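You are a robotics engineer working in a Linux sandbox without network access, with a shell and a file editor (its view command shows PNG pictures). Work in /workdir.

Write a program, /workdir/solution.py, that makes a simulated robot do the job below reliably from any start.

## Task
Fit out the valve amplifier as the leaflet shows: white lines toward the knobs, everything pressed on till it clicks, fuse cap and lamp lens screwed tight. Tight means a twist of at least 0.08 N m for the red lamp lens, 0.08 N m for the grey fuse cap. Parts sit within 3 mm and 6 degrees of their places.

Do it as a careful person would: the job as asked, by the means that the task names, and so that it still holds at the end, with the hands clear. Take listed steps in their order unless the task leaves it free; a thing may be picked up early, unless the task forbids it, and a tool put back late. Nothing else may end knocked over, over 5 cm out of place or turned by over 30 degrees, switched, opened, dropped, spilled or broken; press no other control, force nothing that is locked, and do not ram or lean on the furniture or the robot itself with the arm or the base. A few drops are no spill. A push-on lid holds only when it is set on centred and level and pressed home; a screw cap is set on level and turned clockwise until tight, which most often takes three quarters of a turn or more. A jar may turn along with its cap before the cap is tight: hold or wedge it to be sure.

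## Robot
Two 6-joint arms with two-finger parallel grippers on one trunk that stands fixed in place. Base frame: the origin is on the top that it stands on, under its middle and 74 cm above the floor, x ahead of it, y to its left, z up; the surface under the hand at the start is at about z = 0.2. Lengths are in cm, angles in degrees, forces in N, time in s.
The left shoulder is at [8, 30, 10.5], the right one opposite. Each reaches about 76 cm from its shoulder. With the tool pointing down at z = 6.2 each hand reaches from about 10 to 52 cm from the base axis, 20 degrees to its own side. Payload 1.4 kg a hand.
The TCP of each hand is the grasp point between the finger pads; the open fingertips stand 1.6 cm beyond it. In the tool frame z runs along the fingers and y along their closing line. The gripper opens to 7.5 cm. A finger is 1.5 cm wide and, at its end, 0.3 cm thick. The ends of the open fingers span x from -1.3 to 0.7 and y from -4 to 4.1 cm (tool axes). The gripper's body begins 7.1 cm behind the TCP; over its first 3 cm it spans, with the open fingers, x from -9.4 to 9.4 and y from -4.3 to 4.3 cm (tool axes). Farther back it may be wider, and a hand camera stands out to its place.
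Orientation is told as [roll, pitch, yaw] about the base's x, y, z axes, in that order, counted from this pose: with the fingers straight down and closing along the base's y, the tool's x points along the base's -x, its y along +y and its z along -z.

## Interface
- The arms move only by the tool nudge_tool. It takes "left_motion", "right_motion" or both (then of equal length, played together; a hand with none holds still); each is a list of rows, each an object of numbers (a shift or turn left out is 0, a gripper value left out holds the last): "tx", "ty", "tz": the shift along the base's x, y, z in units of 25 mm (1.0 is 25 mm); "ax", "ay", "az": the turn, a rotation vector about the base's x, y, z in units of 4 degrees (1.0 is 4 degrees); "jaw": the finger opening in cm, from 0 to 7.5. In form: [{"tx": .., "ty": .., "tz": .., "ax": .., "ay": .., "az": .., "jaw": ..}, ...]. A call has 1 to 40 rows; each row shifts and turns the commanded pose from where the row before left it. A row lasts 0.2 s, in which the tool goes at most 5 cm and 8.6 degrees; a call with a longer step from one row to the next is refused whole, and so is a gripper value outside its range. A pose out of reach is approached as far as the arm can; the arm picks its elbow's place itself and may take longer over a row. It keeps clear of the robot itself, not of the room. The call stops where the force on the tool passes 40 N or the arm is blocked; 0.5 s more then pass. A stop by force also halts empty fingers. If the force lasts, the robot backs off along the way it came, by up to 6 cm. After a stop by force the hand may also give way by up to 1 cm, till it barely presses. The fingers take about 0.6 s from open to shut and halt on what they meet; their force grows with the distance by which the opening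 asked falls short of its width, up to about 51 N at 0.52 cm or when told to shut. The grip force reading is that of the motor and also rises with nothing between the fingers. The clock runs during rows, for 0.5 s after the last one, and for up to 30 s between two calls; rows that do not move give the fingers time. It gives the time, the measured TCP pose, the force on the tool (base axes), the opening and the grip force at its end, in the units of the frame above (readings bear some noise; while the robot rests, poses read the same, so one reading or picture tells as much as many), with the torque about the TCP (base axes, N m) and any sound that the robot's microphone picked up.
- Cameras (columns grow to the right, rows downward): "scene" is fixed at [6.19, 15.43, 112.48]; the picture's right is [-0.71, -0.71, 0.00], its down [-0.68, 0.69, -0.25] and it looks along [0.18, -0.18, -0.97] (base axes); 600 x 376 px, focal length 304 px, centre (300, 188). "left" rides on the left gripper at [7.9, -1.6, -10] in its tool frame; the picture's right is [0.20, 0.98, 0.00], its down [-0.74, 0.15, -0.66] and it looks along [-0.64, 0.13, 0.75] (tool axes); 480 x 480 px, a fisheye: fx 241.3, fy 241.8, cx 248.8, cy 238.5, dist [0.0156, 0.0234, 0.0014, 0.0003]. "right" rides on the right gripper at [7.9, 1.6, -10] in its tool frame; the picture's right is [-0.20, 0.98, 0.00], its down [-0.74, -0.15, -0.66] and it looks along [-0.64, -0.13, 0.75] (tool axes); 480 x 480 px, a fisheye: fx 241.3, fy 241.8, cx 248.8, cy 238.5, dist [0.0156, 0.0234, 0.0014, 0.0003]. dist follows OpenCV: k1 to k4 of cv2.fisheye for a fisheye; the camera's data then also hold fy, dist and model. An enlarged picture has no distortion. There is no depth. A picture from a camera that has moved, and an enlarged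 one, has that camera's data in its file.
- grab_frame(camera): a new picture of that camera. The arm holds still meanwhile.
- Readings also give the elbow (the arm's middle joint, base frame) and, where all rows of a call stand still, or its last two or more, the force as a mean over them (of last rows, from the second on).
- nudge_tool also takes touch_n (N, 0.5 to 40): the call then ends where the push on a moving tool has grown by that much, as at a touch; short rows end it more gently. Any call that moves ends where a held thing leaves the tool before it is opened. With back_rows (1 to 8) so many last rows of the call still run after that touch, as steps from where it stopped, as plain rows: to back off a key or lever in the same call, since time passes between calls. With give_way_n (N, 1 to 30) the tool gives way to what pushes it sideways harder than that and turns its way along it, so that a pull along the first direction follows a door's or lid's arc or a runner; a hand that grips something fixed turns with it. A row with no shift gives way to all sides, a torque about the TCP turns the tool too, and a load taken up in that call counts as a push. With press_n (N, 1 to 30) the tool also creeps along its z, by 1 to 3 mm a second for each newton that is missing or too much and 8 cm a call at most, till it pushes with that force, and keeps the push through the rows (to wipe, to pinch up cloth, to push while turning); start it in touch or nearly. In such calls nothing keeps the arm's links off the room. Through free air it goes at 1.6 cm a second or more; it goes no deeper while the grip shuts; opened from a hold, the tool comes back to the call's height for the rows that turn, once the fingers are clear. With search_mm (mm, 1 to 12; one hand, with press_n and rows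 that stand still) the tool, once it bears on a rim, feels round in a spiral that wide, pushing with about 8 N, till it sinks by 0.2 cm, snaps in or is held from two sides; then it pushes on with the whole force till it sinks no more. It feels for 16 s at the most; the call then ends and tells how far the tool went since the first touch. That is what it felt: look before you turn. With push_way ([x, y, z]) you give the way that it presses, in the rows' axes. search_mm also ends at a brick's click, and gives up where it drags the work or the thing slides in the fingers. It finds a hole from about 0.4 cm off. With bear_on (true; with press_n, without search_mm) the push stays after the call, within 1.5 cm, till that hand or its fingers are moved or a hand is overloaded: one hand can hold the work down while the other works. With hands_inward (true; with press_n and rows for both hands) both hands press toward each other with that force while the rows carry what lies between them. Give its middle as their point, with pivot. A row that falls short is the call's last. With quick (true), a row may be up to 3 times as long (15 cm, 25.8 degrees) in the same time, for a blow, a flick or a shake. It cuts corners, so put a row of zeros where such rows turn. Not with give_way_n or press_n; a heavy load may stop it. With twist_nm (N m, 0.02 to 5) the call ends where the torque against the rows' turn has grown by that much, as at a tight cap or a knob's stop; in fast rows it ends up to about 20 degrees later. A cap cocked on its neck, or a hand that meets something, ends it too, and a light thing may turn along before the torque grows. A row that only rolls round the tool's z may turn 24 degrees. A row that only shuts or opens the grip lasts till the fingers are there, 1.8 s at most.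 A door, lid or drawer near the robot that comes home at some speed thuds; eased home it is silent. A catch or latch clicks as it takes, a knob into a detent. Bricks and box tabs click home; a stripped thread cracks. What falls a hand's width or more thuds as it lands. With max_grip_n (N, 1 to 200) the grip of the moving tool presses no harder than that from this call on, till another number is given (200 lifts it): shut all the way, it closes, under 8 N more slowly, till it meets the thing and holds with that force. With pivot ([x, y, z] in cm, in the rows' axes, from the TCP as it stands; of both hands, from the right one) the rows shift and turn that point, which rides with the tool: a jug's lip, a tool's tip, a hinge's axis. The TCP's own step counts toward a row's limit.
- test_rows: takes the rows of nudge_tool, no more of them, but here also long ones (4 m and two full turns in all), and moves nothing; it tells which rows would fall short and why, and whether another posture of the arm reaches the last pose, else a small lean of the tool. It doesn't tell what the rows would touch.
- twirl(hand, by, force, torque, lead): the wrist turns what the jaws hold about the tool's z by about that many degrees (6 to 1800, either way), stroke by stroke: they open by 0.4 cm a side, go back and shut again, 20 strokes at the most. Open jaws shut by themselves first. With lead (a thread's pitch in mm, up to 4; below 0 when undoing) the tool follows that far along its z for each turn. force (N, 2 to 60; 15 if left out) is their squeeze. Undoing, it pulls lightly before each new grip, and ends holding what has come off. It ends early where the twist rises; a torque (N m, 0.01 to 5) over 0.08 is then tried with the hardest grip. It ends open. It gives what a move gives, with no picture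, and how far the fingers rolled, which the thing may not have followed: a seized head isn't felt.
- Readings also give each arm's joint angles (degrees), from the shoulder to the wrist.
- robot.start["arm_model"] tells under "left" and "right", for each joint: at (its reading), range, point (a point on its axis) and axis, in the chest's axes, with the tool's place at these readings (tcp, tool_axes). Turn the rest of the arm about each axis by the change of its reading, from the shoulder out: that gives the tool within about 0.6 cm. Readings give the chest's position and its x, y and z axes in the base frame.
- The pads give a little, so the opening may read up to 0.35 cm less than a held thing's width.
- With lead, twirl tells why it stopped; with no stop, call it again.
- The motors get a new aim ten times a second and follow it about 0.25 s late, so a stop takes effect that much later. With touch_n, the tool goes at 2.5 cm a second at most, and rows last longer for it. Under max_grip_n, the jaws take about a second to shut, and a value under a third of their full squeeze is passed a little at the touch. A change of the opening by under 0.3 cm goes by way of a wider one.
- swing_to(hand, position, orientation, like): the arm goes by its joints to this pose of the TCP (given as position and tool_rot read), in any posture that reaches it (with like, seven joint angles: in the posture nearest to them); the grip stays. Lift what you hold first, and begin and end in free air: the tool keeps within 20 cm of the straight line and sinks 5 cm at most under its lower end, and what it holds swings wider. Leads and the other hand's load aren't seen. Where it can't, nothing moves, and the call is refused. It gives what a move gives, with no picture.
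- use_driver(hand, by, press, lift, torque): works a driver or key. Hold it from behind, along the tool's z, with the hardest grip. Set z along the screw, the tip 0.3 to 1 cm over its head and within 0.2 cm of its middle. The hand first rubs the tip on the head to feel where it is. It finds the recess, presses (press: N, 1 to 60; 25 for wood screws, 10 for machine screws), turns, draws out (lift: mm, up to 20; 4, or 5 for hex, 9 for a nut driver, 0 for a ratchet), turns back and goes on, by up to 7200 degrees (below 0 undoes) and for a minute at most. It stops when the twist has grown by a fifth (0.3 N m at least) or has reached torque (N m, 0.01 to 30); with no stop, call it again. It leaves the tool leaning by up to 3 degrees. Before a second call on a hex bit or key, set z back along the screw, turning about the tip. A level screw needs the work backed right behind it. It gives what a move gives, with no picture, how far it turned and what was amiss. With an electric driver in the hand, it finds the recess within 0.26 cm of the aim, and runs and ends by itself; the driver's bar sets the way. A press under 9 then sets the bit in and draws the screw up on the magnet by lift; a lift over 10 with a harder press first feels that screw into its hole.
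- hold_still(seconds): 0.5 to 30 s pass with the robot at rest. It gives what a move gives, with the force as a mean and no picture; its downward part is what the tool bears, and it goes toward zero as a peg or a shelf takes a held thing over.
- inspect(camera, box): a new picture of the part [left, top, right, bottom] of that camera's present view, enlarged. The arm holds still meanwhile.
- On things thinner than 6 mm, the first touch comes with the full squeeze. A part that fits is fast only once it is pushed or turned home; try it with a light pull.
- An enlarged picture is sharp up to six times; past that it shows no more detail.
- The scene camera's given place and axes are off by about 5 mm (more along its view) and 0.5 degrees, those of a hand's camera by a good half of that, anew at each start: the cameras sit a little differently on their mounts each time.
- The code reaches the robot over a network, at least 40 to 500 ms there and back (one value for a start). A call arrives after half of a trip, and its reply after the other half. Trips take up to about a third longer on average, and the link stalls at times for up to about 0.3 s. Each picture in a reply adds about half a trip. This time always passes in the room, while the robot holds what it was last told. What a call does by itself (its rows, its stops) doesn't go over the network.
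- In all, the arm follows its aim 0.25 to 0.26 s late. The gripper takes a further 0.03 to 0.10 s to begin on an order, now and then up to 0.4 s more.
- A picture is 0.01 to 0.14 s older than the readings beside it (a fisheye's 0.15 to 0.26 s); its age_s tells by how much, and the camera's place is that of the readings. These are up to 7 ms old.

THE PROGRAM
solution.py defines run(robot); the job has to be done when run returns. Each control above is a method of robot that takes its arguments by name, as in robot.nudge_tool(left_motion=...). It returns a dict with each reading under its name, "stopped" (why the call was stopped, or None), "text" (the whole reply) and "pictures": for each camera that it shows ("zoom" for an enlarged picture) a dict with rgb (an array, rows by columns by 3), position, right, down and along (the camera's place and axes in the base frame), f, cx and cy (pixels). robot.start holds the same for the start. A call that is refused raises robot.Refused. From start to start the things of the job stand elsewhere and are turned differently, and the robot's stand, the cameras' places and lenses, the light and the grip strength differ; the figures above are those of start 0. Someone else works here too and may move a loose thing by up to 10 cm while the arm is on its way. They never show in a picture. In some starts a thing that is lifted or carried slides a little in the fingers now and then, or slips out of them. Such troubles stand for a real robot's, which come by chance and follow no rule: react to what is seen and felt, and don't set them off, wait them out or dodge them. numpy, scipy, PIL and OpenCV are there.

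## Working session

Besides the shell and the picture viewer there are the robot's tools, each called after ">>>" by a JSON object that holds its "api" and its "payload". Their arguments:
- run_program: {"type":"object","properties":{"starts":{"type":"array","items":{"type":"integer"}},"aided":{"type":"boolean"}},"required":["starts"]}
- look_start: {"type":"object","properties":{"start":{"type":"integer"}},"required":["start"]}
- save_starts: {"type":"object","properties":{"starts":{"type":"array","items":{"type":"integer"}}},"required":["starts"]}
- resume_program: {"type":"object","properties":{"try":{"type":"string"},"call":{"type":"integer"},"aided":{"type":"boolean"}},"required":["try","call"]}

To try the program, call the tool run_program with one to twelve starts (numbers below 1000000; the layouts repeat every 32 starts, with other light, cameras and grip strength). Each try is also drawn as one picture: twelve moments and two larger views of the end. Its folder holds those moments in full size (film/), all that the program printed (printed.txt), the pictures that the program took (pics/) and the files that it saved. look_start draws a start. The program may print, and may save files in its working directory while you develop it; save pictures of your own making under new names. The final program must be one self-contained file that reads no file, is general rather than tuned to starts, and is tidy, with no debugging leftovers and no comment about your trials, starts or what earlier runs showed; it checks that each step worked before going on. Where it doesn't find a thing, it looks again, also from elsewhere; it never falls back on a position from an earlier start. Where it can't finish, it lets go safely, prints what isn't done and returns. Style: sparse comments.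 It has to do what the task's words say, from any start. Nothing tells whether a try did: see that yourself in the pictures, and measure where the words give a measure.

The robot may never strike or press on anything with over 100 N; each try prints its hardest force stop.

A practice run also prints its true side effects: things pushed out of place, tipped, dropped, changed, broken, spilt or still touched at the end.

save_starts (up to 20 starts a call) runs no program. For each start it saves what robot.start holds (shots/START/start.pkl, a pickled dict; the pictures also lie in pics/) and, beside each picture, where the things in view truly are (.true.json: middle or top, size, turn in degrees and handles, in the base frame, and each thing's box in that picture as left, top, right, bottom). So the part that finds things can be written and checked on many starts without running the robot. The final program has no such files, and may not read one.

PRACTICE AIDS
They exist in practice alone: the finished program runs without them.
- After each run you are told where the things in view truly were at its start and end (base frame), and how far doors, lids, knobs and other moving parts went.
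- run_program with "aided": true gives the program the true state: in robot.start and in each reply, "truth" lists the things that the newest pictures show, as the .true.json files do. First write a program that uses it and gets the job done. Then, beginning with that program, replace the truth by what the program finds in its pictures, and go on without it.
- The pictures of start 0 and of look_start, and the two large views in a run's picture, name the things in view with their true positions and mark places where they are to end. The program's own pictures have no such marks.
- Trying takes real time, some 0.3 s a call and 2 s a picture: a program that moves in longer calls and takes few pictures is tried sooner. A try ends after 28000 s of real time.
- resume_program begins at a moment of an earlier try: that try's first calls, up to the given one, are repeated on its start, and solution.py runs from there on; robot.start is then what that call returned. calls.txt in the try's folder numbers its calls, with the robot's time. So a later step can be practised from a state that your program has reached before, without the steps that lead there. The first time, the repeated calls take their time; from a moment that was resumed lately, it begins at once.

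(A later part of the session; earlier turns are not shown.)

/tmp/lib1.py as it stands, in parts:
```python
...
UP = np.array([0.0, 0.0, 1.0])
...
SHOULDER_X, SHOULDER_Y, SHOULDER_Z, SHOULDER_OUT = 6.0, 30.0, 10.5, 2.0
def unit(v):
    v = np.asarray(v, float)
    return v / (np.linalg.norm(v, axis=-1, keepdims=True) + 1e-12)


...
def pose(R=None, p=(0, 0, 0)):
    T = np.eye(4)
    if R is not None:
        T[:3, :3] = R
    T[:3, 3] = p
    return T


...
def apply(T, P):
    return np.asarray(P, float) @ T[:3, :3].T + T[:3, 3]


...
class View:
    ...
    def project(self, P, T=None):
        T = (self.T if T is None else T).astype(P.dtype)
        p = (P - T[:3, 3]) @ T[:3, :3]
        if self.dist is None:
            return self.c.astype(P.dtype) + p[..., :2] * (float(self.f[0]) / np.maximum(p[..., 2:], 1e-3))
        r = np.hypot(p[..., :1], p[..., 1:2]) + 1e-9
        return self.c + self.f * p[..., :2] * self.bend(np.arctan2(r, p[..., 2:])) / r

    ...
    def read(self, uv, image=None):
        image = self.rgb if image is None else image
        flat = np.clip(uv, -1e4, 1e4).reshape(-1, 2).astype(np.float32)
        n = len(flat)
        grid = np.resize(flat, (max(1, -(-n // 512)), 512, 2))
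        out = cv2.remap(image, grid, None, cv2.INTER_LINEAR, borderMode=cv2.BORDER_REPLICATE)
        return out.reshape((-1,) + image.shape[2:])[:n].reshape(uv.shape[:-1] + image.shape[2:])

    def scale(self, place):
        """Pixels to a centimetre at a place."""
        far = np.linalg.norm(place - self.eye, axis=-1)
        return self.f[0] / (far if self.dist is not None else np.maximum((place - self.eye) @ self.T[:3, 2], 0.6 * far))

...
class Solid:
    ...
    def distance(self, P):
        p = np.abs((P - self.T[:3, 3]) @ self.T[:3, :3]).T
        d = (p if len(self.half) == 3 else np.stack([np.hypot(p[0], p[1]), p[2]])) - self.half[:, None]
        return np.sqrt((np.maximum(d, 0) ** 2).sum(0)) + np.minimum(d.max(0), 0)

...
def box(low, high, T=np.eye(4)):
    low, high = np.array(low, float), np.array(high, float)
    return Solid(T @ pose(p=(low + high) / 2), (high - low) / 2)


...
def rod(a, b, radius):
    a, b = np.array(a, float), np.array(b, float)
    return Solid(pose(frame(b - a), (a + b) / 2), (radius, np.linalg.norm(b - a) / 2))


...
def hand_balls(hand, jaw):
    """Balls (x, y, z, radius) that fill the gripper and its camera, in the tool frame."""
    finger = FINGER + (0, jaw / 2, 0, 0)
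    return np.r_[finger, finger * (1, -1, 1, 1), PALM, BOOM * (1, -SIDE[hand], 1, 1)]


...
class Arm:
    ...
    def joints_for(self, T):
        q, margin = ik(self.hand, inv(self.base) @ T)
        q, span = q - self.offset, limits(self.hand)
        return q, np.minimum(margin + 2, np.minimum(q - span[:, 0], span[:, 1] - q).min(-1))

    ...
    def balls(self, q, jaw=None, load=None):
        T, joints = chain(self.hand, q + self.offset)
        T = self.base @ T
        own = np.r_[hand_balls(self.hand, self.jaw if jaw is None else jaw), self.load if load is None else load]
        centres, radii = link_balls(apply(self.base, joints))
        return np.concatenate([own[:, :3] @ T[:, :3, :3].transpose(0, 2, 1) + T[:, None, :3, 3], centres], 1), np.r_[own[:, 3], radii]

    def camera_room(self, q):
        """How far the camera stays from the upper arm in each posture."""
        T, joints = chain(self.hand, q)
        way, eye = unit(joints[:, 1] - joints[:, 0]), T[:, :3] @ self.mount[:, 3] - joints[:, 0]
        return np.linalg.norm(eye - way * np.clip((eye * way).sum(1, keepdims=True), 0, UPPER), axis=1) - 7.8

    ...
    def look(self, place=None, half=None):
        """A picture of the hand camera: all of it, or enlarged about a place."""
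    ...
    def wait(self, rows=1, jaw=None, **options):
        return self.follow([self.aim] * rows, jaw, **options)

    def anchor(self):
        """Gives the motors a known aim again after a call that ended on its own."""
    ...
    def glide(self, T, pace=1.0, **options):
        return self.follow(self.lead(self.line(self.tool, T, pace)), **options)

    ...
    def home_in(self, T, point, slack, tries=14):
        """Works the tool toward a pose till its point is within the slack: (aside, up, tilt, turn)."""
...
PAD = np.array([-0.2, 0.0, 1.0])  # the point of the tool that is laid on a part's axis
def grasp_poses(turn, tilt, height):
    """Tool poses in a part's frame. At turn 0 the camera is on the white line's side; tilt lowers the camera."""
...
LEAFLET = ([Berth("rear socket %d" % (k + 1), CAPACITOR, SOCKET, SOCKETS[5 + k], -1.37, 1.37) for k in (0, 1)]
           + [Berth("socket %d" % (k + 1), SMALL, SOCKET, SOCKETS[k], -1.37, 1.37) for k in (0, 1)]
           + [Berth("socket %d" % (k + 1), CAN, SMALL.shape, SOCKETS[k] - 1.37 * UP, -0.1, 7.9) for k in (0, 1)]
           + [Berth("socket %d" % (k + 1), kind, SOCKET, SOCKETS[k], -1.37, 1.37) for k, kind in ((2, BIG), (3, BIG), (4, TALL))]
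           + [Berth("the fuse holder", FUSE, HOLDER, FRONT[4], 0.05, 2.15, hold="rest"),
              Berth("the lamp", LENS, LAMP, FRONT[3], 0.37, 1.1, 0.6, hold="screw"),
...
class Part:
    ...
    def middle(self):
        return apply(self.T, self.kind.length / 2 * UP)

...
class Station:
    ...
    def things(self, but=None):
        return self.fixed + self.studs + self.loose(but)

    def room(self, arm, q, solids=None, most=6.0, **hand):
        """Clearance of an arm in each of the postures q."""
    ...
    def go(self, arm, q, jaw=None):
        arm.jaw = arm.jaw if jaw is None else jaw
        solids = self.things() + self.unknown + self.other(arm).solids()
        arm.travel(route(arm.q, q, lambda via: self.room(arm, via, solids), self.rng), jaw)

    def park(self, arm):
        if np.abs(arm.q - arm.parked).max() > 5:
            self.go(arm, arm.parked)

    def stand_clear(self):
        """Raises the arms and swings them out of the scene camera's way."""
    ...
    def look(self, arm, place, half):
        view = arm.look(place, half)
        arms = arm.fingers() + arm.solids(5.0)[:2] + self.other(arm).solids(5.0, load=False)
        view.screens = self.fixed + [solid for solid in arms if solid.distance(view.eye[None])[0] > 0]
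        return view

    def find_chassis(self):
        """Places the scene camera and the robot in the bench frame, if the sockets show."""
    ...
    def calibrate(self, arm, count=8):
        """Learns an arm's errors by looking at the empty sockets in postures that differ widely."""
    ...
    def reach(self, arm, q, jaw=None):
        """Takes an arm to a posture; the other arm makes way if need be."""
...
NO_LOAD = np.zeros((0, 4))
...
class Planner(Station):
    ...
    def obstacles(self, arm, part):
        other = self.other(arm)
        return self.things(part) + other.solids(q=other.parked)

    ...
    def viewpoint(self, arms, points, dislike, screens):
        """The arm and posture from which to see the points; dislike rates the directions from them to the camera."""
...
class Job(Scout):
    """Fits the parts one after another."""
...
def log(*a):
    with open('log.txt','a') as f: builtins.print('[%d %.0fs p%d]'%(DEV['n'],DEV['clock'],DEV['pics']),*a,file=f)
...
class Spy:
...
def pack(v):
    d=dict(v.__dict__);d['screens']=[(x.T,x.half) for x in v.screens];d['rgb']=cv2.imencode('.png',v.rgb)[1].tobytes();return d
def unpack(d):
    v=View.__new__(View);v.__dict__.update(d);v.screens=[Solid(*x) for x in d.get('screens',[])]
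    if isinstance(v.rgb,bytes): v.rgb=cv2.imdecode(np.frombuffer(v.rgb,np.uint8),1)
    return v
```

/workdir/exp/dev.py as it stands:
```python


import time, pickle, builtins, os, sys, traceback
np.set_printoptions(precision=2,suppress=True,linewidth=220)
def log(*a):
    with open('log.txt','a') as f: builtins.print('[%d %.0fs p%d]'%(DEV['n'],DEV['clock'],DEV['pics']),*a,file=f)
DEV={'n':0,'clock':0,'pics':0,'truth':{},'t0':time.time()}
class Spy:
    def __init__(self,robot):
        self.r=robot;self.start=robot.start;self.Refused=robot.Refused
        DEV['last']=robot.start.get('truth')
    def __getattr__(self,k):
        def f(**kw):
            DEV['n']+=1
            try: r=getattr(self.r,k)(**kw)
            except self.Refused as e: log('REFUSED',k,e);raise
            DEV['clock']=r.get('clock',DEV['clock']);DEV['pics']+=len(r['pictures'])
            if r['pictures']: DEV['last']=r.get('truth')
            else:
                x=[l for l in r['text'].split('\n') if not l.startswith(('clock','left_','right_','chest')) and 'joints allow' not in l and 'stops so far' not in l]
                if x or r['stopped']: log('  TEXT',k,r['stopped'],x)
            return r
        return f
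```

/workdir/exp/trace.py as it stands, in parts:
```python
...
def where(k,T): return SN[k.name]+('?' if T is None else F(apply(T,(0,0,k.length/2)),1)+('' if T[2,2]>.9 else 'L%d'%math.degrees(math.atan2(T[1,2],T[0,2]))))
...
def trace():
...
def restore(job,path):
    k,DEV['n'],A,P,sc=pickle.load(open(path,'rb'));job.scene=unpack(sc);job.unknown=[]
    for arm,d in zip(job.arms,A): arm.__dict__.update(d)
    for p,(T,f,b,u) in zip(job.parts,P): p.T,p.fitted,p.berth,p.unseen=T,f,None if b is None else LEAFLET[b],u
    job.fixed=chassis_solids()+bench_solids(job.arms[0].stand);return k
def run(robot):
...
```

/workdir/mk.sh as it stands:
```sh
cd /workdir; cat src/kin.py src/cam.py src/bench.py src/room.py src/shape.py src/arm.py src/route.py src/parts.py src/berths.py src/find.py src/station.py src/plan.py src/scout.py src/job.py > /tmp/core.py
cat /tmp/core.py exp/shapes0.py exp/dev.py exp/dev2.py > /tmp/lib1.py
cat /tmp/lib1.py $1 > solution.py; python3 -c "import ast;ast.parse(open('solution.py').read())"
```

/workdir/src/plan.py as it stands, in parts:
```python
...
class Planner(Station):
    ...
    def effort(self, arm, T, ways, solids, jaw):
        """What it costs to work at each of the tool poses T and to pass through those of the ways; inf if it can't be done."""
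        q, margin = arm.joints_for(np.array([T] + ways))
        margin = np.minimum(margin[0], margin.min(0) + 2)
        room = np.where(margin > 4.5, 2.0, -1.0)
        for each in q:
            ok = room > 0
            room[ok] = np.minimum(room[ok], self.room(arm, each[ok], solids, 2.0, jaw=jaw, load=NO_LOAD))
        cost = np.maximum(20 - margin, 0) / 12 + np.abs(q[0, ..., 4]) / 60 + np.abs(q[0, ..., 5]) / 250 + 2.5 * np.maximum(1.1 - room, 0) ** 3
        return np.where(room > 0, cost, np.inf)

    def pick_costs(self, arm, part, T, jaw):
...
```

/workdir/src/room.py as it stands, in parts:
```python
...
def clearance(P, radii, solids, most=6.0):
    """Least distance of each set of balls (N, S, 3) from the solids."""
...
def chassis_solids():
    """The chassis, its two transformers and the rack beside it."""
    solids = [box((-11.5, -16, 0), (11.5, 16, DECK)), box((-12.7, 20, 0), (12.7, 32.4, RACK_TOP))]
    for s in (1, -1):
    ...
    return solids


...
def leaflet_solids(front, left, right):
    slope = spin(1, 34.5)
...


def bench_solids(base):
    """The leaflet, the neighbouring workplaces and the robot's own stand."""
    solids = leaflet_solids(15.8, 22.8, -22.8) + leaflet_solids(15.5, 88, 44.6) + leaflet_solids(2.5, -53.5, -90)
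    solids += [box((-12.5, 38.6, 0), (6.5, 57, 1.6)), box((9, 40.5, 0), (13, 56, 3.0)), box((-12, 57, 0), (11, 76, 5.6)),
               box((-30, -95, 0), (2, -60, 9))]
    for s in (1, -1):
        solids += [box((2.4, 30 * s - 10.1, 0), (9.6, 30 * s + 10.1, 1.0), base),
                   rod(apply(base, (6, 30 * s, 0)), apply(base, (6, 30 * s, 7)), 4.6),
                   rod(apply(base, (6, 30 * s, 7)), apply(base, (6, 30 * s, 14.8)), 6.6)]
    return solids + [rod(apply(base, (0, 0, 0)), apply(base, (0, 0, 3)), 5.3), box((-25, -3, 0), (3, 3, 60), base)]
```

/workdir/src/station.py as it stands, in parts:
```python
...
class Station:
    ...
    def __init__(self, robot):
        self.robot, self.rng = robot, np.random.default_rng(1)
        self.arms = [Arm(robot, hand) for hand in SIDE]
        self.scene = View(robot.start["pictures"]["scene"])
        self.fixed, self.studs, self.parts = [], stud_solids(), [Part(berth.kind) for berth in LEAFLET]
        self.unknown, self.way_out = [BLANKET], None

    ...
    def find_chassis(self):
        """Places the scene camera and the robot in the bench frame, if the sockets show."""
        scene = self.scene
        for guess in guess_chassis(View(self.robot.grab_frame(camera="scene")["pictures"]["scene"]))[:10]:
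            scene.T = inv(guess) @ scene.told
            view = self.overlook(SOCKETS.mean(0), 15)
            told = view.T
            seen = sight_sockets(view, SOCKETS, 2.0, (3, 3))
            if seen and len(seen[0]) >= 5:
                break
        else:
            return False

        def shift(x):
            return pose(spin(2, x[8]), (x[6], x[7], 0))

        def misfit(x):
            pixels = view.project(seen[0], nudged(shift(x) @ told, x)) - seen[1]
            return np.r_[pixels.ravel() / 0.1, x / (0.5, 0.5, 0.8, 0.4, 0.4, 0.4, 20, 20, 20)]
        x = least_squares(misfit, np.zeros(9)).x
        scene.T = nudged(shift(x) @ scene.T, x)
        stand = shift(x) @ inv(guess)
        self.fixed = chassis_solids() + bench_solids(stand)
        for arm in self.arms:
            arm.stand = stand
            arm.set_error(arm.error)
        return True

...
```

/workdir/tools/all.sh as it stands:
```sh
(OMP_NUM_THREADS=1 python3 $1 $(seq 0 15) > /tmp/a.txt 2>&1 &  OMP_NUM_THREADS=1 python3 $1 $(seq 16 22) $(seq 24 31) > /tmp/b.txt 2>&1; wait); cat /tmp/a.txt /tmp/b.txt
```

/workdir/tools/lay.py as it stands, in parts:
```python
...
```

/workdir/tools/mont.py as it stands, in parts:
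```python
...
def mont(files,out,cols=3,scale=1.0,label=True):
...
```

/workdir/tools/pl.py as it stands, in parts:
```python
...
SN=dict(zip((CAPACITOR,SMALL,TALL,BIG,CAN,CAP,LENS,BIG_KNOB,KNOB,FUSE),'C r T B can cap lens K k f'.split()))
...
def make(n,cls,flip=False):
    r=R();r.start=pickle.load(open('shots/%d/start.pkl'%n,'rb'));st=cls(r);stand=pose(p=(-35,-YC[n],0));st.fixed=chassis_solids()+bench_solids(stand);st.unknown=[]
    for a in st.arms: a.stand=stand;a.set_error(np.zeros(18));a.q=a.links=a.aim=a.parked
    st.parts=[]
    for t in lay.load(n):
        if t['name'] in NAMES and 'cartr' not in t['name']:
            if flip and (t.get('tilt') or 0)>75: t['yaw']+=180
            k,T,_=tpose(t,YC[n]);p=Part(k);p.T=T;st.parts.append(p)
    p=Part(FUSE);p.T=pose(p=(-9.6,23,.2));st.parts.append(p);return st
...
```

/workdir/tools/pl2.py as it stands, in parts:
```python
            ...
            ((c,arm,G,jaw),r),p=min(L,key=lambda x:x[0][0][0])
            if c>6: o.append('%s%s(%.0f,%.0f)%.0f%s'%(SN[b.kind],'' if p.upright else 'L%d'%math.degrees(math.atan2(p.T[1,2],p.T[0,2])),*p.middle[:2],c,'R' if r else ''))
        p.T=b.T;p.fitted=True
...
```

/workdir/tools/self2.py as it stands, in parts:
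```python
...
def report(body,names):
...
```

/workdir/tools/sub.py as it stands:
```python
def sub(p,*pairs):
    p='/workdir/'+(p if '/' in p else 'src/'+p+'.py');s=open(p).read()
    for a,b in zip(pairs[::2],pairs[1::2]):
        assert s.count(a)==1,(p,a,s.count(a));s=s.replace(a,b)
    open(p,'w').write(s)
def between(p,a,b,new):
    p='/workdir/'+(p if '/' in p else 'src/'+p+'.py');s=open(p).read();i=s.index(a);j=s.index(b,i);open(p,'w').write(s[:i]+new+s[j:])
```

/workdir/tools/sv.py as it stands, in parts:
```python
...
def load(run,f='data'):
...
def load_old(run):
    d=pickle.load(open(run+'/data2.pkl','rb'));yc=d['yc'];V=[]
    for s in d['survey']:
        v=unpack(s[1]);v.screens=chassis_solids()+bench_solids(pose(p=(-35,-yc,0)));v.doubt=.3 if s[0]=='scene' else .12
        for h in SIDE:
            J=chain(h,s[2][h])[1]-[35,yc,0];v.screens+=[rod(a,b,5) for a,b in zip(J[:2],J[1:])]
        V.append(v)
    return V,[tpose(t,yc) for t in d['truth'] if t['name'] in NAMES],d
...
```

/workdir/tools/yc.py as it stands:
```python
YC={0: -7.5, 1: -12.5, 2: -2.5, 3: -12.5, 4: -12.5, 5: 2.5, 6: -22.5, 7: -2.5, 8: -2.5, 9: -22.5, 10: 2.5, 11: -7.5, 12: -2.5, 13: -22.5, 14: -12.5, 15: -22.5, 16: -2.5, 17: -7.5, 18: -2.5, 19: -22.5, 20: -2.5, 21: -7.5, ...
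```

View /tmp/m.png

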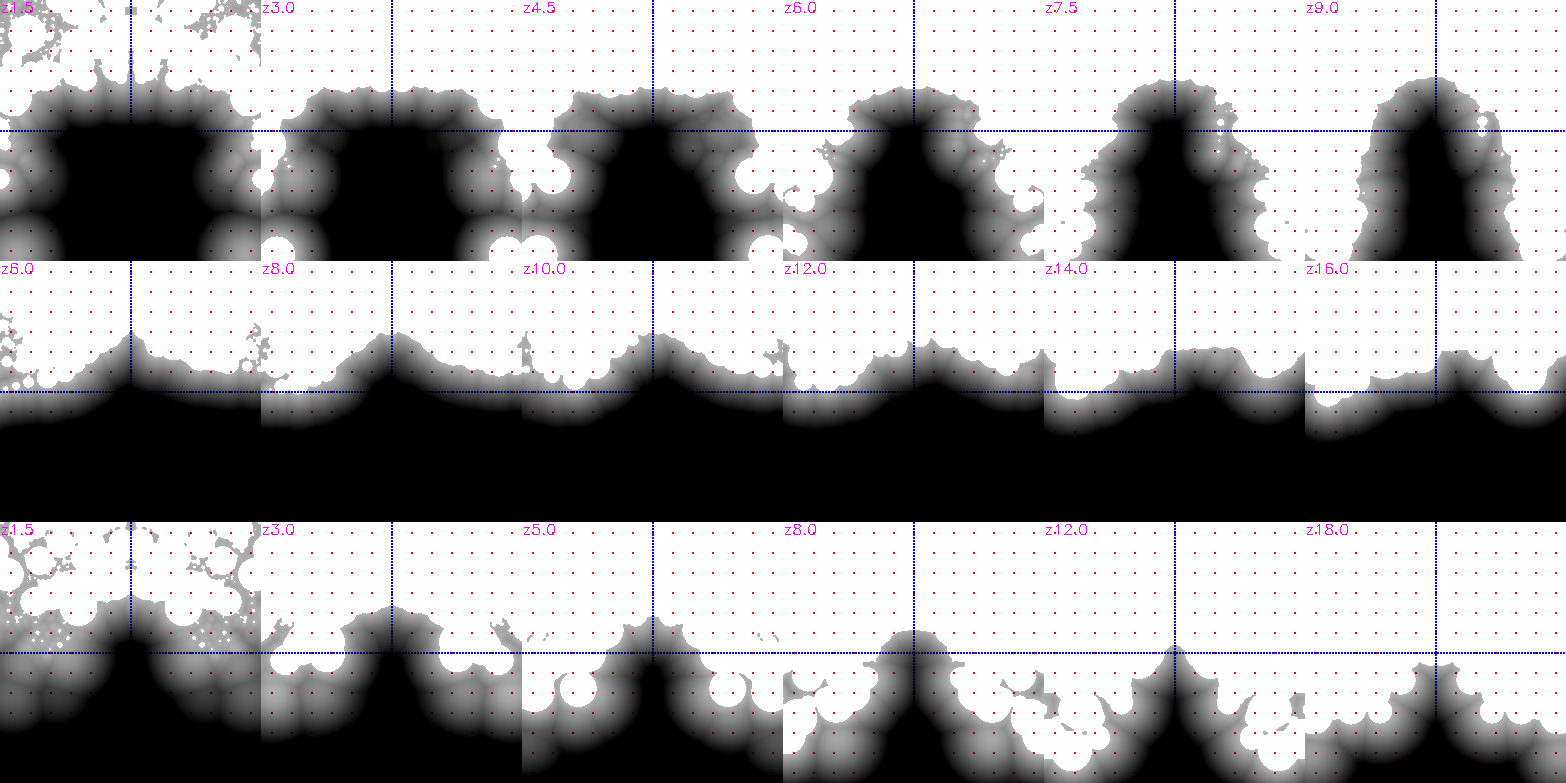

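```bash
cd /workdir && cat > /tmp/v.py <<'E'
import sys;sys.path[:0]=['tools']
from self2 import *
b=[];n=[]
for s,c in ((1,'L'),(-1,'R')):
    F=pose(p=(6,30*s,0))
    b+=[box((-4.6,-w,0),(4.6,w,h),F) for w,h in ((11.8,2.6),(10,4.8),(7.5,6.3))]+[rod(apply(F,(0,0,5)),apply(F,(0,0,14.5)),6.0)];n+=['p1'+c,'p2'+c,'p3'+c,'sh'+c]
b+=[rod((0,0,0),(0,0,3.5),5.8),rod((.5,0,0),(-17,0,60),4.2)];n+=['foot','mast']
report(b,n)
E
python3 /tmp/v.py
```

```text
foot cam 14 [-1.5 -1.  -0.3 -0.   0.4] ok 47 -1.3
foot rail 8 [-0.4 -0.   0.2  0.3  1.7] ok 38 -0.3
foot tip 71 [-0.9 -0.4 -0.1  0.3  1.3] ok 84 -0.7
mast cam 35 [-2.  -0.6 -0.4 -0.   0.9] ok 228 -2.0
mast link 5 [-1.   1.1  1.4  1.9  2.5] ok 54 -1.2
mast palm 1 [0.3 0.3 0.3 0.3 0.3] ok 28 0.2
mast rail 45 [-1.4 -0.2  0.1  0.3  1. ] ok 217 -0.9
mast tip 38 [-0.6 -0.   0.3  0.6  1.1] ok 39 -0.7
p1oth tip 6 [-1.2 -1.1 -1.  -0.9 -0. ] ok 8 -0.2
p1own cam 2 [-0.9 -0.8 -0.7 -0.6 -0.6] ok 5 -2.1
p1own rail 8 [-1.2 -1.  -0.7  0.1  0.7] ok 4 -1.7
p1own tip 25 [-1.4 -0.8 -0.3  0.4  1.2] ok 8 -1.0
p2oth rail 1 [0.1 0.1 0.1 0.1 0.1] ok 7 1.6
p2oth tip 21 [-0.9  0.   0.3  0.6  1.2] ok 11 -0.5
p2own cam 17 [-1.7 -1.1  0.   0.3  1. ] ok 10 -1.7
p2own palm 4 [-1.6 -1.4 -1.1 -0.8 -0.7] ok 0 9
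p2own rail 55 [-1.7 -0.7 -0.3  0.2  1.3] ok 6 -1.1
p2own tip 112 [-1.1 -0.4  0.1  0.9  1.5] ok 17 -0.4
p3oth rail 1 [-1. -1. -1. -1. -1.] ok 3 0.6
p3oth tip 10 [-0.5 -0.4 -0.1  0.2  0.9] ok 7 -0.2
p3own cam 1 [-0.7 -0.7 -0.7 -0.7 -0.7] ok 3 -0.9
p3own palm 2 [-0.9 -0.7 -0.5 -0.3 -0.1] ok 0 9
p3own rail 68 [-1.4 -0.8 -0.4 -0.1  0.7] ok 43 -1.1
p3own tip 21 [-1.  -0.3 -0.2 -0.   0.6] ok 9 -0.8
shoth rail 28 [-2.1 -1.5 -1.  -0.6  2.7] ok 90 -2.6
shoth tip 7 [-1.5 -1.1 -0.7 -0.5  4.5] ok 6 -1.4
shown link 3 [-2.1 -1.8 -1.4 -0.8 -0.2] ok 20 -1.5
shown palm 63 [-1.4 -0.5 -0.2  0.3  0.9] ok 74 -1.9
shown rail 303 [-2.5 -0.6 -0.1  0.3  1. ] ok 231 -2.0
shown tip 3 [0.3 0.4 0.5 0.5 0.5] ok 3 0.7
```

```bash
cd /workdir && cat > /tmp/e.py <<'E'
import sys;sys.path[:0]=['/workdir/tools']
from sub import *
s=open('/workdir/src/room.py').read();s=s[:s.index('def bench_solids')]+'''def bench_solids():
    """The leaflet and the neighbouring workplaces."""
    solids = leaflet_solids(15.8, 22.8, -22.8) + leaflet_solids(15.5, 88, 44.6) + leaflet_solids(2.5, -53.5, -90)
    return solids + [box((-12.2, 38.8, 0), (-7.8, 57, 1.6)), rod((-3, 44.5, 0), (-3, 44.5, 1.9), 1.7), box((1, 38.6, 0), (6.3, 56, 1.0)),
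                     box((10, 40, 0), (12, 55, 3.0)), box((-12, 57, 0), (11, 76, 5.6)), box((-30, -95, 0), (2, -60, 9))]


def body_solids(stand):
    """The camera's mast and the arms' feet, as widely as the robot keeps clear of them."""
    solids = [rod(*apply(stand, ((0, 0, 0), (0, 0, 3.5))), 5.8), rod(*apply(stand, ((0.5, 0, 0), (-17, 0, 60))), 4.2)]
    for side in (1, -1):
        foot = stand @ pose(p=(SHOULDER_X, SHOULDER_Y * side, 0))
        solids += [box((-4.6, -wide, 0), (4.6, wide, high), foot) for wide, high in ((11.8, 2.6), (10, 4.8), (7.5, 6.3))]
        solids.append(rod(*apply(foot, (5 * UP, 14.5 * UP)), 6.0))
    return solids
''';open('/workdir/src/room.py','w').write(s)
sub('station','''        self.fixed = chassis_solids() + bench_solids(stand)
''','''        self.body = body_solids(stand)
        self.fixed = chassis_solids() + bench_solids() + self.body
''','''self.fixed, self.studs, self.parts = [], stud''','''self.body, self.fixed, self.studs, self.parts = [], [], stud''')
sub('plan','''        cost = np.maximum(20 - margin, 0) / 12 + np.abs(q[0, ..., 4]) / 60 + np.abs(q[0, ..., 5]) / 250 + 2.5 * np.maximum(1.1 - room, 0) ** 3
        return np.where(room > 0, cost, np.inf)
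''','''        ok, cost = room > 0, np.full(room.shape, np.inf)
        if ok.any():
            q = q[:, ok]
            body = np.min([clearance(*arm.balls(each, jaw, NO_LOAD), self.body, 5.0) for each in q], 0)
            cost[ok] = (np.maximum(20 - margin[ok], 0) / 12 + 2.5 * np.maximum(1.1 - room[ok], 0) ** 3 + 0.4 * (5 - body) ** 2
                        + np.abs(q[0]) @ (0, 0, 0, 0, 1 / 60, 1 / 250) + np.maximum(np.abs(q[0, :, 0]) - 85, 0) / 8)
        return cost
''')
sub('tools/pl.py','st.fixed=chassis_solids()+bench_solids(stand)','st.body=body_solids(stand);st.fixed=chassis_solids()+bench_solids()+st.body')
sub('exp/trace.py','job.fixed=chassis_solids()+bench_solids(job.arms[0].stand)','job.body=body_solids(job.arms[0].stand);job.fixed=chassis_solids()+bench_solids()+job.body')
sub('tools/sv.py','bench_solids(pose(p=(-35,-yc,0)))','bench_solids()+body_solids(pose(p=(-35,-yc,0)))')
E
python3 /tmp/e.py; sh mk.sh /dev/null; sed -i 's/if c>6: o/if c>(20 if b.kind.line else 8): o/' tools/pl2.py; sh tools/all.sh tools/pl2.py | awk 'NF>2'
```

```text
1 8s CL36(23,27)22R
2 7s BL-3(-1,36)22R k(14,-12)inf
3 11s can(-22,-26)18R TL7(18,25)inf lens(-20,-15)11
4 10s k(14,-16)inf
5 10s CL86(-2,40)36R TL-138(-8,38)21
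6 12s k(-21,-13)17 k(-22,-1)inf
7 8s TL162(-25,16)25R
9 13s can(-18,-10)10R BL-92(25,34)21R TL109(-20,1)22
10 11s rL172(-10,36)23R lens(-27,-3)8
11 11s can(-20,-20)inf BL0(9,35)21R BL-102(-20,36)28 TL38(-26,20)21
12 9s rL91(7,38)20R BL143(-26,16)22R
13 11s rL75(8,37)26R
15 10s CL-99(-4,38)20R rL-54(0,35)22R lens(-22,-17)9
16 10s CL-174(-18,20)21R
17 8s CL-55(12,38)inf
18 9s TL-101(18,35)22R lens(14,0)inf
20 9s CL112(-24,15)24R
21 12s rL-101(-28,17)31R BL29(18,27)22R
22 12s TL-46(-17,11)22R
25 10s C(-20,30)20 BL-83(-24,5)21R TL-21(19,37)21R
26 11s BL-124(19,34)24R
27 10s can(-18,-13)9
28 9s BL-3(8,35)22R TL-106(-24,19)22R
29 8s BL9(3,35)22R TL-50(23,41)28R
30 12s can(-18,-17)10R k(-20,-11)10
31 10s rL0(20,31)22R TL-160(-31,24)21R cap(-20,-12)11
```

```bash
cd /workdir && cat > exp/r15.py <<'E'
def F(v,d=2): return '['+' '.join(('%.*f'%(d,x)) for x in np.ravel(v))+']'
def run(robot):
    job=Job(Spy(robot));job.stand_clear();job.find_chassis();L,R=job.arms
    job.calibrate(R,6);job.park(R);job.calibrate(L,6);job.park(L);job.unknown=[];out=[]
    def at(turn,tilt,z,x=13.65,y=2.0): return pose(p=(x,y,0))@grasp_poses(turn,tilt,np.array(z+.6))
    T=at(180,10,20,-4,-4);job.go(R,R.joints_for(T)[0],2.9);R.wait(2)
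    mid=apply(R.tool,(-2,0,-3))
    for want in ((0,1,.2),(-1,.1,.2),(1,.5,.2)):
        _,q=job.viewpoint([L],mid[None],lambda w:-8*w@unit(want),[]);job.go(L,q);L.wait();out.append((pack(job.look(L,mid,7)),R.tool,R.gap))
    job.park(L)
    for turn,tilt,jaw in ((90,10,0),(90,10,2.7),(180,18,3.0)):
        T=at(turn,tilt,9,y=3.8);q,m=R.joints_for(T);log('try',turn,tilt,jaw,m,job.room(R,q[None],jaw=jaw))
        try:
            job.go(R,q,jaw);R.home_in(T,PAD,(.1,.2,1.5,1.5))
            _,q=job.viewpoint([L],np.array([[13.65,3.8,6.]]),lambda w:8*abs(w[:,0])+2*abs(w[:,2]-.6),job.things());job.go(L,q);L.wait()
            for z in np.arange(6,.4,-.5):
                T=at(turn,tilt,z,y=3.8);ok=R.glide(T,.3);p=apply(R.tool,(-.2,0,1.6));log(z,F(p),R.reply['right_ft_force'],R.gap)
                if not ok or p[2]>z+1.3: break
            out.append((pack(job.look(L,np.array([13.65,3.8,6.]),6)),R.tool,R.gap))
            if R.adrift: R.anchor()
            R.glide(at(turn,tilt,10,y=3.8),.8);job.park(L)
        except Exception as e: log(repr(e))
    pickle.dump(out,open('data.pkl','wb'))
E
sh mk.sh exp/r15.py
```

```text
(no output)
```

>>> {"api": "run_program", "payload": {"starts": [11], "aided": true}}

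```text
start 11: the program ran to its end; ended at 164 s after 112 calls; force stops 0; side effects: amp chassis is still touched; picture: runs/026_start11/film.png
truly, at the start (base frame, cm): blue can capacitor middle [20.6, 19.6, 4.6], turned 89.0 degrees; blue can capacitor middle [17.3, -7.3, 4.5], turned -130.0 degrees; small red valve middle [35.7, 29.3, 4.1], turned 5.0 degrees; small red valve middle [54.8, 22.8, 3.9], turned -71.0 degrees; screening can middle [14.6, -28.0, 4.3], turned 64.0 degrees; screening can middle [41.9, -40.8, 4.4], turned 133.0 degrees; big brown valve middle [43.6, 27.8, 2.0], turned 89.0 degrees; big brown valve middle [15.4, 28.4, 2.0], turned -12.0 degrees; tall black valve middle [9.5, 12.6, 1.6], turned 128.0 degrees; grey fuse cap middle [40.2, -32.8, 1.3], turned -48.0 degrees; red lamp lens middle [34.1, -41.8, 1.1], turned -45.0 degrees; big cream knob middle [34.3, -27.4, 1.2], turned 174.0 degrees; small black knob middle [32.9, -34.7, 1.2], turned 5.0 degrees; clamp bridge middle [39.0, 39.5, 0.6], turned -93.0 degrees; white disc clamp middle [32.0, 37.0, 1.0], turned 90.0 degrees; front bezel middle [46.0, 39.5, 1.6], turned -88.0 degrees
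truly, at the end (base frame, cm): white cartridge fuse middle [25.4, 15.5, 1.8], turned 90.0 degrees; blue can capacitor middle [20.6, 19.6, 4.6], turned 89.0 degrees; blue can capacitor middle [17.3, -7.3, 4.5], turned -130.0 degrees; small red valve middle [35.7, 29.3, 4.1], turned 5.0 degrees; screening can middle [14.6, -28.0, 4.3], turned 64.0 degrees; screening can middle [41.9, -40.8, 4.4], turned 133.0 degrees; big brown valve middle [43.6, 27.8, 2.0], turned 89.0 degrees; big brown valve middle [15.4, 28.4, 2.0], turned -12.0 degrees; tall black valve middle [9.5, 12.6, 1.6], turned 128.0 degrees; grey fuse cap middle [40.2, -32.8, 1.3], turned -48.0 degrees; red lamp lens middle [34.1, -41.8, 1.1], turned -45.0 degrees; small black knob middle [57.7, -43.9, 1.0], turned 142.0 degrees; small black knob middle [32.9, -34.7, 1.2], turned 5.0 degrees; amplifier chassis middle [35.0, -7.5, 6.6], turned -90.0 degrees; leaflet middle [62.9, -7.0, 20.4], turned -92.0 degrees; front bezel middle [46.0, 39.5, 1.6], turned -88.0 degrees
```

```bash
cd /workdir && cut -d']' -f2- runs/026_start11/log.txt | cut -c1-110; cat > /tmp/v.py <<'E'
import sys;sys.path[:0]=['tools']
from sv import *
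ims=[]
for v,T,gap in pickle.load(open('runs/026_start11/data.pkl','rb')):
    v=unpack(v);im=(255*(v.rgb/255.)**.6).astype(np.uint8)
    for b in hand_balls('right',gap)[:44]:
        p=apply(T,b[:3]);cv2.circle(im,tuple(int(c) for c in v.project(p)),int(b[3]*v.scale(p)),(0,200,0),1)
    ims.append(cv2.resize(im,(520,520),interpolation=cv2.INTER_AREA))
mont(ims,'/tmp/m.png',3)
E
rm -f /tmp/m.png; python3 /tmp/v.py
```

```text
 try 90 10 0 -36.46172584871205 [1.3]
 Snag("out of the right arm's reach")
 try 90 10 2.7 -36.46172584871205 [0.19]
 Snag("out of the right arm's reach")
 try 180 18 3.0 -6.220839081016678 [1.08]
 6.0 [13.62 3.64 4.73] [8.5, 4.9, 2.1] 3.04
 5.5 [13.49 3.56 4.20] [7.3, 4.1, 1.7] 3.04
 5.0 [13.56 3.60 3.77] [7.9, 4.3, 0.7] 3.04
 4.5 [13.48 3.54 3.12] [6.3, 3.4, 1.4] 3.04
 4.0 [13.55 3.58 2.67] [6.7, 3.6, 2.4] 3.04
 3.5 [13.62 3.62 2.56] [6.7, 4.1, 1.5] 3.04
 3.0 [13.63 3.63 2.54] [6.3, 4.7, 2.1] 3.04
 2.5 [13.67 3.66 2.49] [6.0, 3.1, 4.5] 3.04
 2.0 [13.69 3.67 2.43] [5.7, 2.7, 4.9] 3.0
 1.5 [13.73 3.69 2.41] [5.4, 3.6, 7.2] 3.0
 1.0 [13.71 3.68 2.28] [1.4, 1.3, 9.2] 2.99
 0.5 [13.75 3.70 2.25] [1.0, 1.2, 13.1] 2.99
 Snag("out of the right arm's reach")
```

View /tmp/m.png

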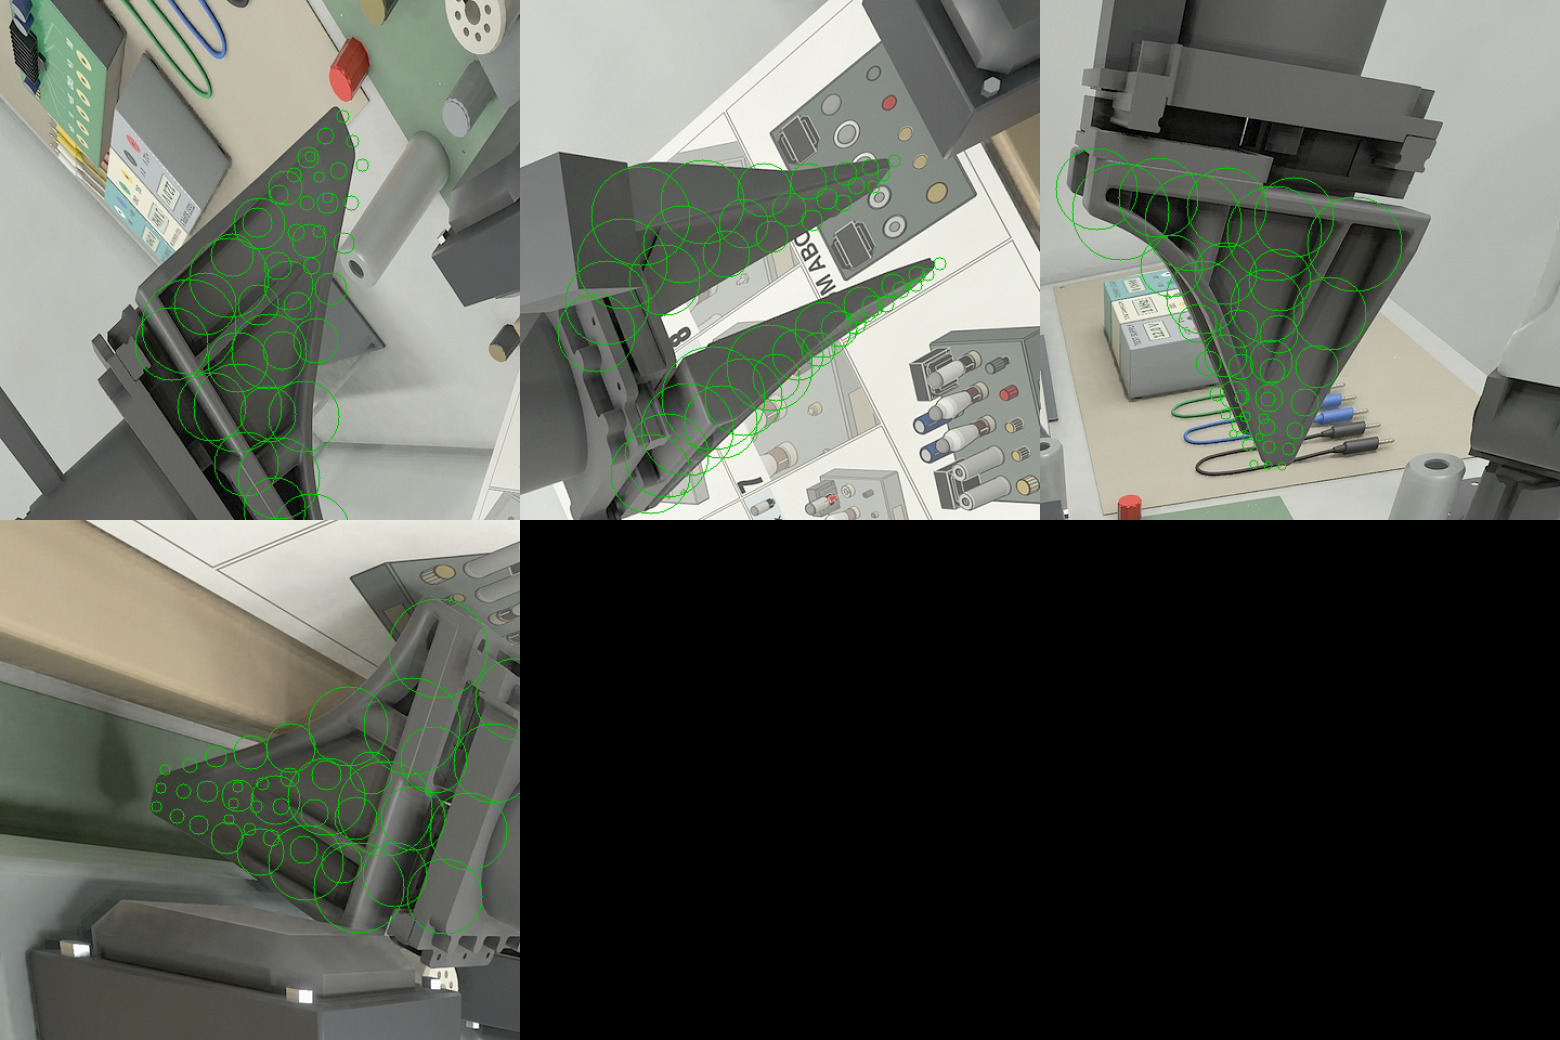

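```bash
cd /workdir && cat > tools/hard.py <<'E'
import sys;sys.path[:0]=['tools']
from pl import *
CASES=((2,'k',14,-12),(4,'k',14,-16),(18,'lens',14,0),(6,'k',-22,-1),(11,'can',-20,-20),(3,'T',18,25),(17,'C',12,38),(5,'C',-2,40))
def setup(n,name,x,y):
    st=make(n,Job);p=min((p for p in st.parts if SN[p.kind]==name),key=lambda p:np.hypot(*(p.middle[:2]-(x,y))))
    for b in LEAFLET:
        L=[e for e in st.parts if e.kind is b.kind and not e.fitted and e is not p]
        if b.kind is p.kind and not L: break
        if L: L[0].T=b.T;L[0].fitted=True
    return st,p,b
if __name__=='__main__':
  for n,name,x,y in CASES:
    st,p,b=setup(n,name,x,y);k=p.kind;print(n,name,p.middle.round(1),p.T[:3,2].round(2),'yc',YC[n])
    H=[k.grips[0],k.length-.3,k.length] if p.upright else np.linspace(.15,.98,9)*k.length
    turn,tilt,h=np.meshgrid(np.arange(-180,180,5.),np.arange(-80,81,5.) if p.upright else np.arange(-160,161,5.),H,indexing='ij');T=p.T@grasp_poses(turn,tilt,h)
    for arm in st.arms:
        q,m=arm.joints_for(T);ok=(m>2)&(T[...,2,2]<-.15)&(abs(T[...,2,1])<.75);S=st.obstacles(arm,p)
        if not ok.any(): continue
        P,r=arm.balls(q[ok],2*k.radius+.7);d=np.array([s.distance(P.reshape(-1,3)).reshape(len(P),-1)-r for s in S]+[P[...,2]-r-.2]);c=np.minimum(d.min((0,2)),arm.camera_room(q[ok]));i=c.argmax();a,j=np.unravel_index(d[:,i].argmin(),d[:,i].shape)
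        print('   ',arm.hand,'room %.2f'%c[i],'n>0',(c>0).sum(),'turn',turn[ok][i],'tilt',tilt[ok][i],'h %.1f'%h[ok][i],'lean %.2f'%T[ok][i,2,1],'m %.0f'%m[ok][i],'ball',j,S[a].T[:3,3].round() if a<len(S) else 'table')
E
python3 tools/hard.py
```

```text
2 k [ 14.3 -12.4   1.2] [0. 0. 1.] yc -2.5
    left room -2.26 n>0 0 turn -180.0 tilt 50.0 h 2.0 lean 0.00 m 19 ball 17 [26.  0.  4.]
    right room -1.52 n>0 0 turn 160.0 tilt -30.0 h 2.0 lean 0.00 m 3 ball 17 [26.  0.  4.]
4 k [ 14.4 -15.8   1.2] [0. 0. 1.] yc -12.5
    left room -4.72 n>0 0 turn -85.0 tilt 70.0 h 1.7 lean 0.00 m 25 ball 70 [ 1.  0. 14.]
    right room -0.56 n>0 0 turn -150.0 tilt -45.0 h 2.0 lean 0.00 m 7 ball 18 table
18 lens [14.5  0.5  1.1] [0. 0. 1.] yc -2.5
    left room -1.14 n>0 0 turn 20.0 tilt 30.0 h 1.9 lean 0.00 m 28 ball 55 [ 8.  3. 12.]
    right room -1.26 n>0 0 turn 10.0 tilt 25.0 h 1.4 lean 0.00 m 36 ball 12 [26.  0.  4.]
6 k [-21.9  -1.4   1. ] [0. 0. 1.] yc -22.5
    left room -0.07 n>0 0 turn 55.0 tilt 50.0 h 1.4 lean 0.00 m 47 ball 60 [0. 0. 3.]
    right room 0.36 n>0 9 turn 175.0 tilt -5.0 h 2.0 lean 0.00 m 25 ball 53 [-29.  -8.  10.]
11 can [-20.4 -20.5   4.3] [0. 0. 1.] yc -7.5
    left room 0.10 n>0 3 turn 80.0 tilt 75.0 h 8.2 lean 0.00 m 33 ball 60 [0. 0. 3.]
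    right room 0.67 n>0 168 turn -180.0 tilt -5.0 h 8.5 lean 0.00 m 8 ball 36 [-29. -22.  10.]
3 T [18.3 24.8  1.7] [0.99 0.12 0.  ] yc -12.5
    left room -0.08 n>0 0 turn 155.0 tilt 100.0 h 8.8 lean -0.42 m 16 ball 2 table
    right room -0.24 n>0 0 turn -180.0 tilt 135.0 h 1.5 lean 0.00 m 26 ball 31 [26.  0.  4.]
17 C [11.6 38.1  1.9] [ 0.57 -0.82  0.  ] yc -7.5
    left room 0.79 n>0 317 turn -180.0 tilt 135.0 h 6.0 lean 0.00 m 48 ball 2 table
    right room -3.84 n>0 0 turn 45.0 tilt -45.0 h 8.7 lean -0.71 m 3 ball 60 [26.  0.  4.]
5 C [-1.7 40.4  1.9] [0.07 1.   0.  ] yc 2.5
    left room 0.49 n>0 287 turn 10.0 tilt -80.0 h 1.3 lean -0.17 m 8 ball 24 [-6. 40.  2.]
    right room -2.72 n>0 0 turn 135.0 tilt 150.0 h 1.3 lean -0.71 m 4 ball 60 table
```

```bash
cd /workdir && cat > exp/r15.py <<'E'
def F(v,d=2): return '['+' '.join(('%.*f'%(d,x)) for x in np.ravel(v))+']'
def run(robot):
    job=Job(Spy(robot));job.stand_clear();job.find_chassis();L,R=job.arms
    job.calibrate(R,6);job.park(R);job.calibrate(L,6);job.park(L);job.unknown=[];out=[]
    def at(turn,tilt,p): return pose(p=p)@grasp_poses(turn,tilt,np.array(0.))@pose(p=(0,0,-.6))
    for turn,tilt,jaw,a,b in ((30,25,3,(14.4,0,9),(14.4,0,.6)),(30,25,3,(13.6,0,9),(13.6,0,.6)),(0,22,3,(14,0,9),(14,0,.6)),(0,22,3,(13.2,0,9),(13.2,0,.6)),(180,35,0,(16.2,0,10),(16.2,0,4)),(180,32,3,(14.5,0,9),(14.5,0,.6))):
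        T=at(turn,tilt,a);A=max(job.arms,key=lambda A:A.joints_for(T)[1]);q,m=A.joints_for(T);o=[]
        try:
            job.reach(A,q,jaw);A.home_in(T,PAD,(.1,.2,1.5,1.5));last=99
            for p0 in np.linspace(a,b,18)[1:]:
                ok=A.glide(at(turn,tilt,p0),.3);p=apply(A.tool,(-.2,0,1.6));o.append(F(p)+'%.1f'%job.room(A,A.links[None])[0])
                if not ok or p[2]>p0[2]+.7: break
            log(A.hand,turn,tilt,a,'m%.0f'%m,*o[-4:],A.reply[A.hand+'_ft_force'])
            if A.adrift: A.anchor()
            A.glide(T,.8)
        except Exception as e: log(repr(e))
    for A,p,w in ((R,(14,-18,3),(0,-1,.5)),(L,(16,22,3),(.1,1,.4))):
        _,q=job.viewpoint([A],np.array([p],float),lambda v:-20*v@unit(w),job.things());job.reach(A,q);A.wait();out.append(pack(job.look(A,np.array(p,float),9)))
    pickle.dump(out,open('data.pkl','wb'))
E
sh mk.sh exp/r15.py
```

```text
(no output)
```

>>> {"api": "run_program", "payload": {"starts": [2], "aided": true}}

```text
start 2: the program ran to its end; ended at 187 s after 133 calls; force stops 0; side effects: none; picture: runs/027_start2/film.png
truly, at the start (base frame, cm): white cartridge fuse middle [25.4, 20.5, 1.8], turned 90.0 degrees; blue can capacitor middle [21.6, 37.4, 1.9], turned -2.0 degrees; blue can capacitor middle [4.5, 16.5, 4.5], turned -34.0 degrees; small red valve middle [60.5, 27.0, 3.9], turned 157.0 degrees; small red valve middle [10.9, -4.4, 3.9], turned 120.0 degrees; screening can middle [13.2, -17.8, 4.3], turned 21.0 degrees; screening can middle [40.0, -23.4, 4.4], turned 80.0 degrees; big brown valve middle [34.4, 33.1, 2.0], turned 87.0 degrees; big brown valve middle [49.7, 32.6, 2.0], turned -73.0 degrees; tall black valve middle [44.6, 20.5, 5.6], turned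 -106.0 degrees; grey fuse cap middle [19.3, -11.5, 1.2], turned -54.0 degrees; red lamp lens middle [34.1, -22.6, 1.1], turned -179.0 degrees; big cream knob middle [41.9, -35.1, 1.2], turned -172.0 degrees; small black knob middle [51.3, -35.0, 1.1], turned -7.0 degrees; small black knob middle [49.3, -14.9, 1.2], turned 3.0 degrees; white disc clamp middle [32.0, 42.0, 1.0], turned 90.0 degrees
truly, at the end (base frame, cm): white cartridge fuse middle [25.4, 20.5, 1.8], turned 90.0 degrees; blue can capacitor middle [21.6, 37.4, 1.9], turned -2.0 degrees; blue can capacitor middle [4.5, 16.5, 4.5], turned -34.0 degrees; small red valve middle [60.5, 27.0, 3.9], turned 157.0 degrees; small red valve middle [10.9, -4.4, 3.9], turned 120.0 degrees; screening can middle [13.2, -17.8, 4.3], turned 21.0 degrees; screening can middle [40.0, -23.4, 4.4], turned 80.0 degrees; big brown valve middle [34.4, 33.1, 2.0], turned 87.0 degrees; big brown valve middle [49.7, 32.6, 2.0], turned -73.0 degrees; tall black valve middle [44.6, 20.5, 5.6], turned -106.0 degrees; grey fuse cap middle [19.3, -11.5, 1.2], turned -54.0 degrees; red lamp lens middle [34.1, -22.6, 1.1], turned -179.0 degrees; big cream knob middle [41.9, -35.1, 1.2], turned -172.0 degrees; small black knob middle [51.3, -35.0, 1.1], turned -7.0 degrees; small black knob middle [49.3, -14.9, 1.2], turned 3.0 degrees; front bezel middle [46.0, 45.1, 1.6], turned -88.0 degrees
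```

```bash
cd /workdir && cut -d']' -f2- runs/027_start2/log.txt | cut -c1-190; grep -h -o '"name": "leaflet"[^}]*' shots/*/pics/*.true.json | cut -c1-160 | head -8; cat > /tmp/v.py <<'E'
import sys,itertools;sys.path[:0]=['tools']
from sv import *
ims=[]
for v in pickle.load(open('runs/027_start2/data.pkl','rb')):
    v=unpack(v);im=(255*(v.rgb/255.)**.6).astype(np.uint8)
    for s in chassis_solids()+bench_solids()[:2]:
        C=np.array(list(itertools.product((-1,1),repeat=3)))
        for a,b in itertools.combinations(C,2):
            if abs(a-b).sum()==2:
                for u in v.project(apply(s.T,np.linspace(a,b,90)*s.half)): cv2.circle(im,tuple(int(np.clip(c,-9,9999)) for c in u),1,(255,0,0),-1)
    ims.append(cv2.resize(im,(700,700),interpolation=cv2.INTER_AREA))
mont(ims,'/tmp/m.png',3)
E
rm -f /tmp/m.png; python3 /tmp/v.py
```

```text
 NoWay('no clear way for the arm')
 Snag("out of the left arm's reach")
 Snag("out of the right arm's reach")
 Snag("out of the right arm's reach")
 right 180 35 (16.2, 0, 10) m35 [16.06 -0.21 7.26]0.2 [16.04 -0.20 7.08]0.0 [16.05 -0.19 7.06]0.0 [16.06 -0.17 6.98]-0.1 [0.6, 0.2, 10.0]
 right 180 32 (14.5, 0, 9) m36 [14.22 -0.26 3.66]-0.1 [14.38 -0.15 3.44]-0.4 [14.58 0.01 3.17]-0.8 [14.60 0.02 3.13]-0.8 [1.2, 0.9, 7.8]
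```

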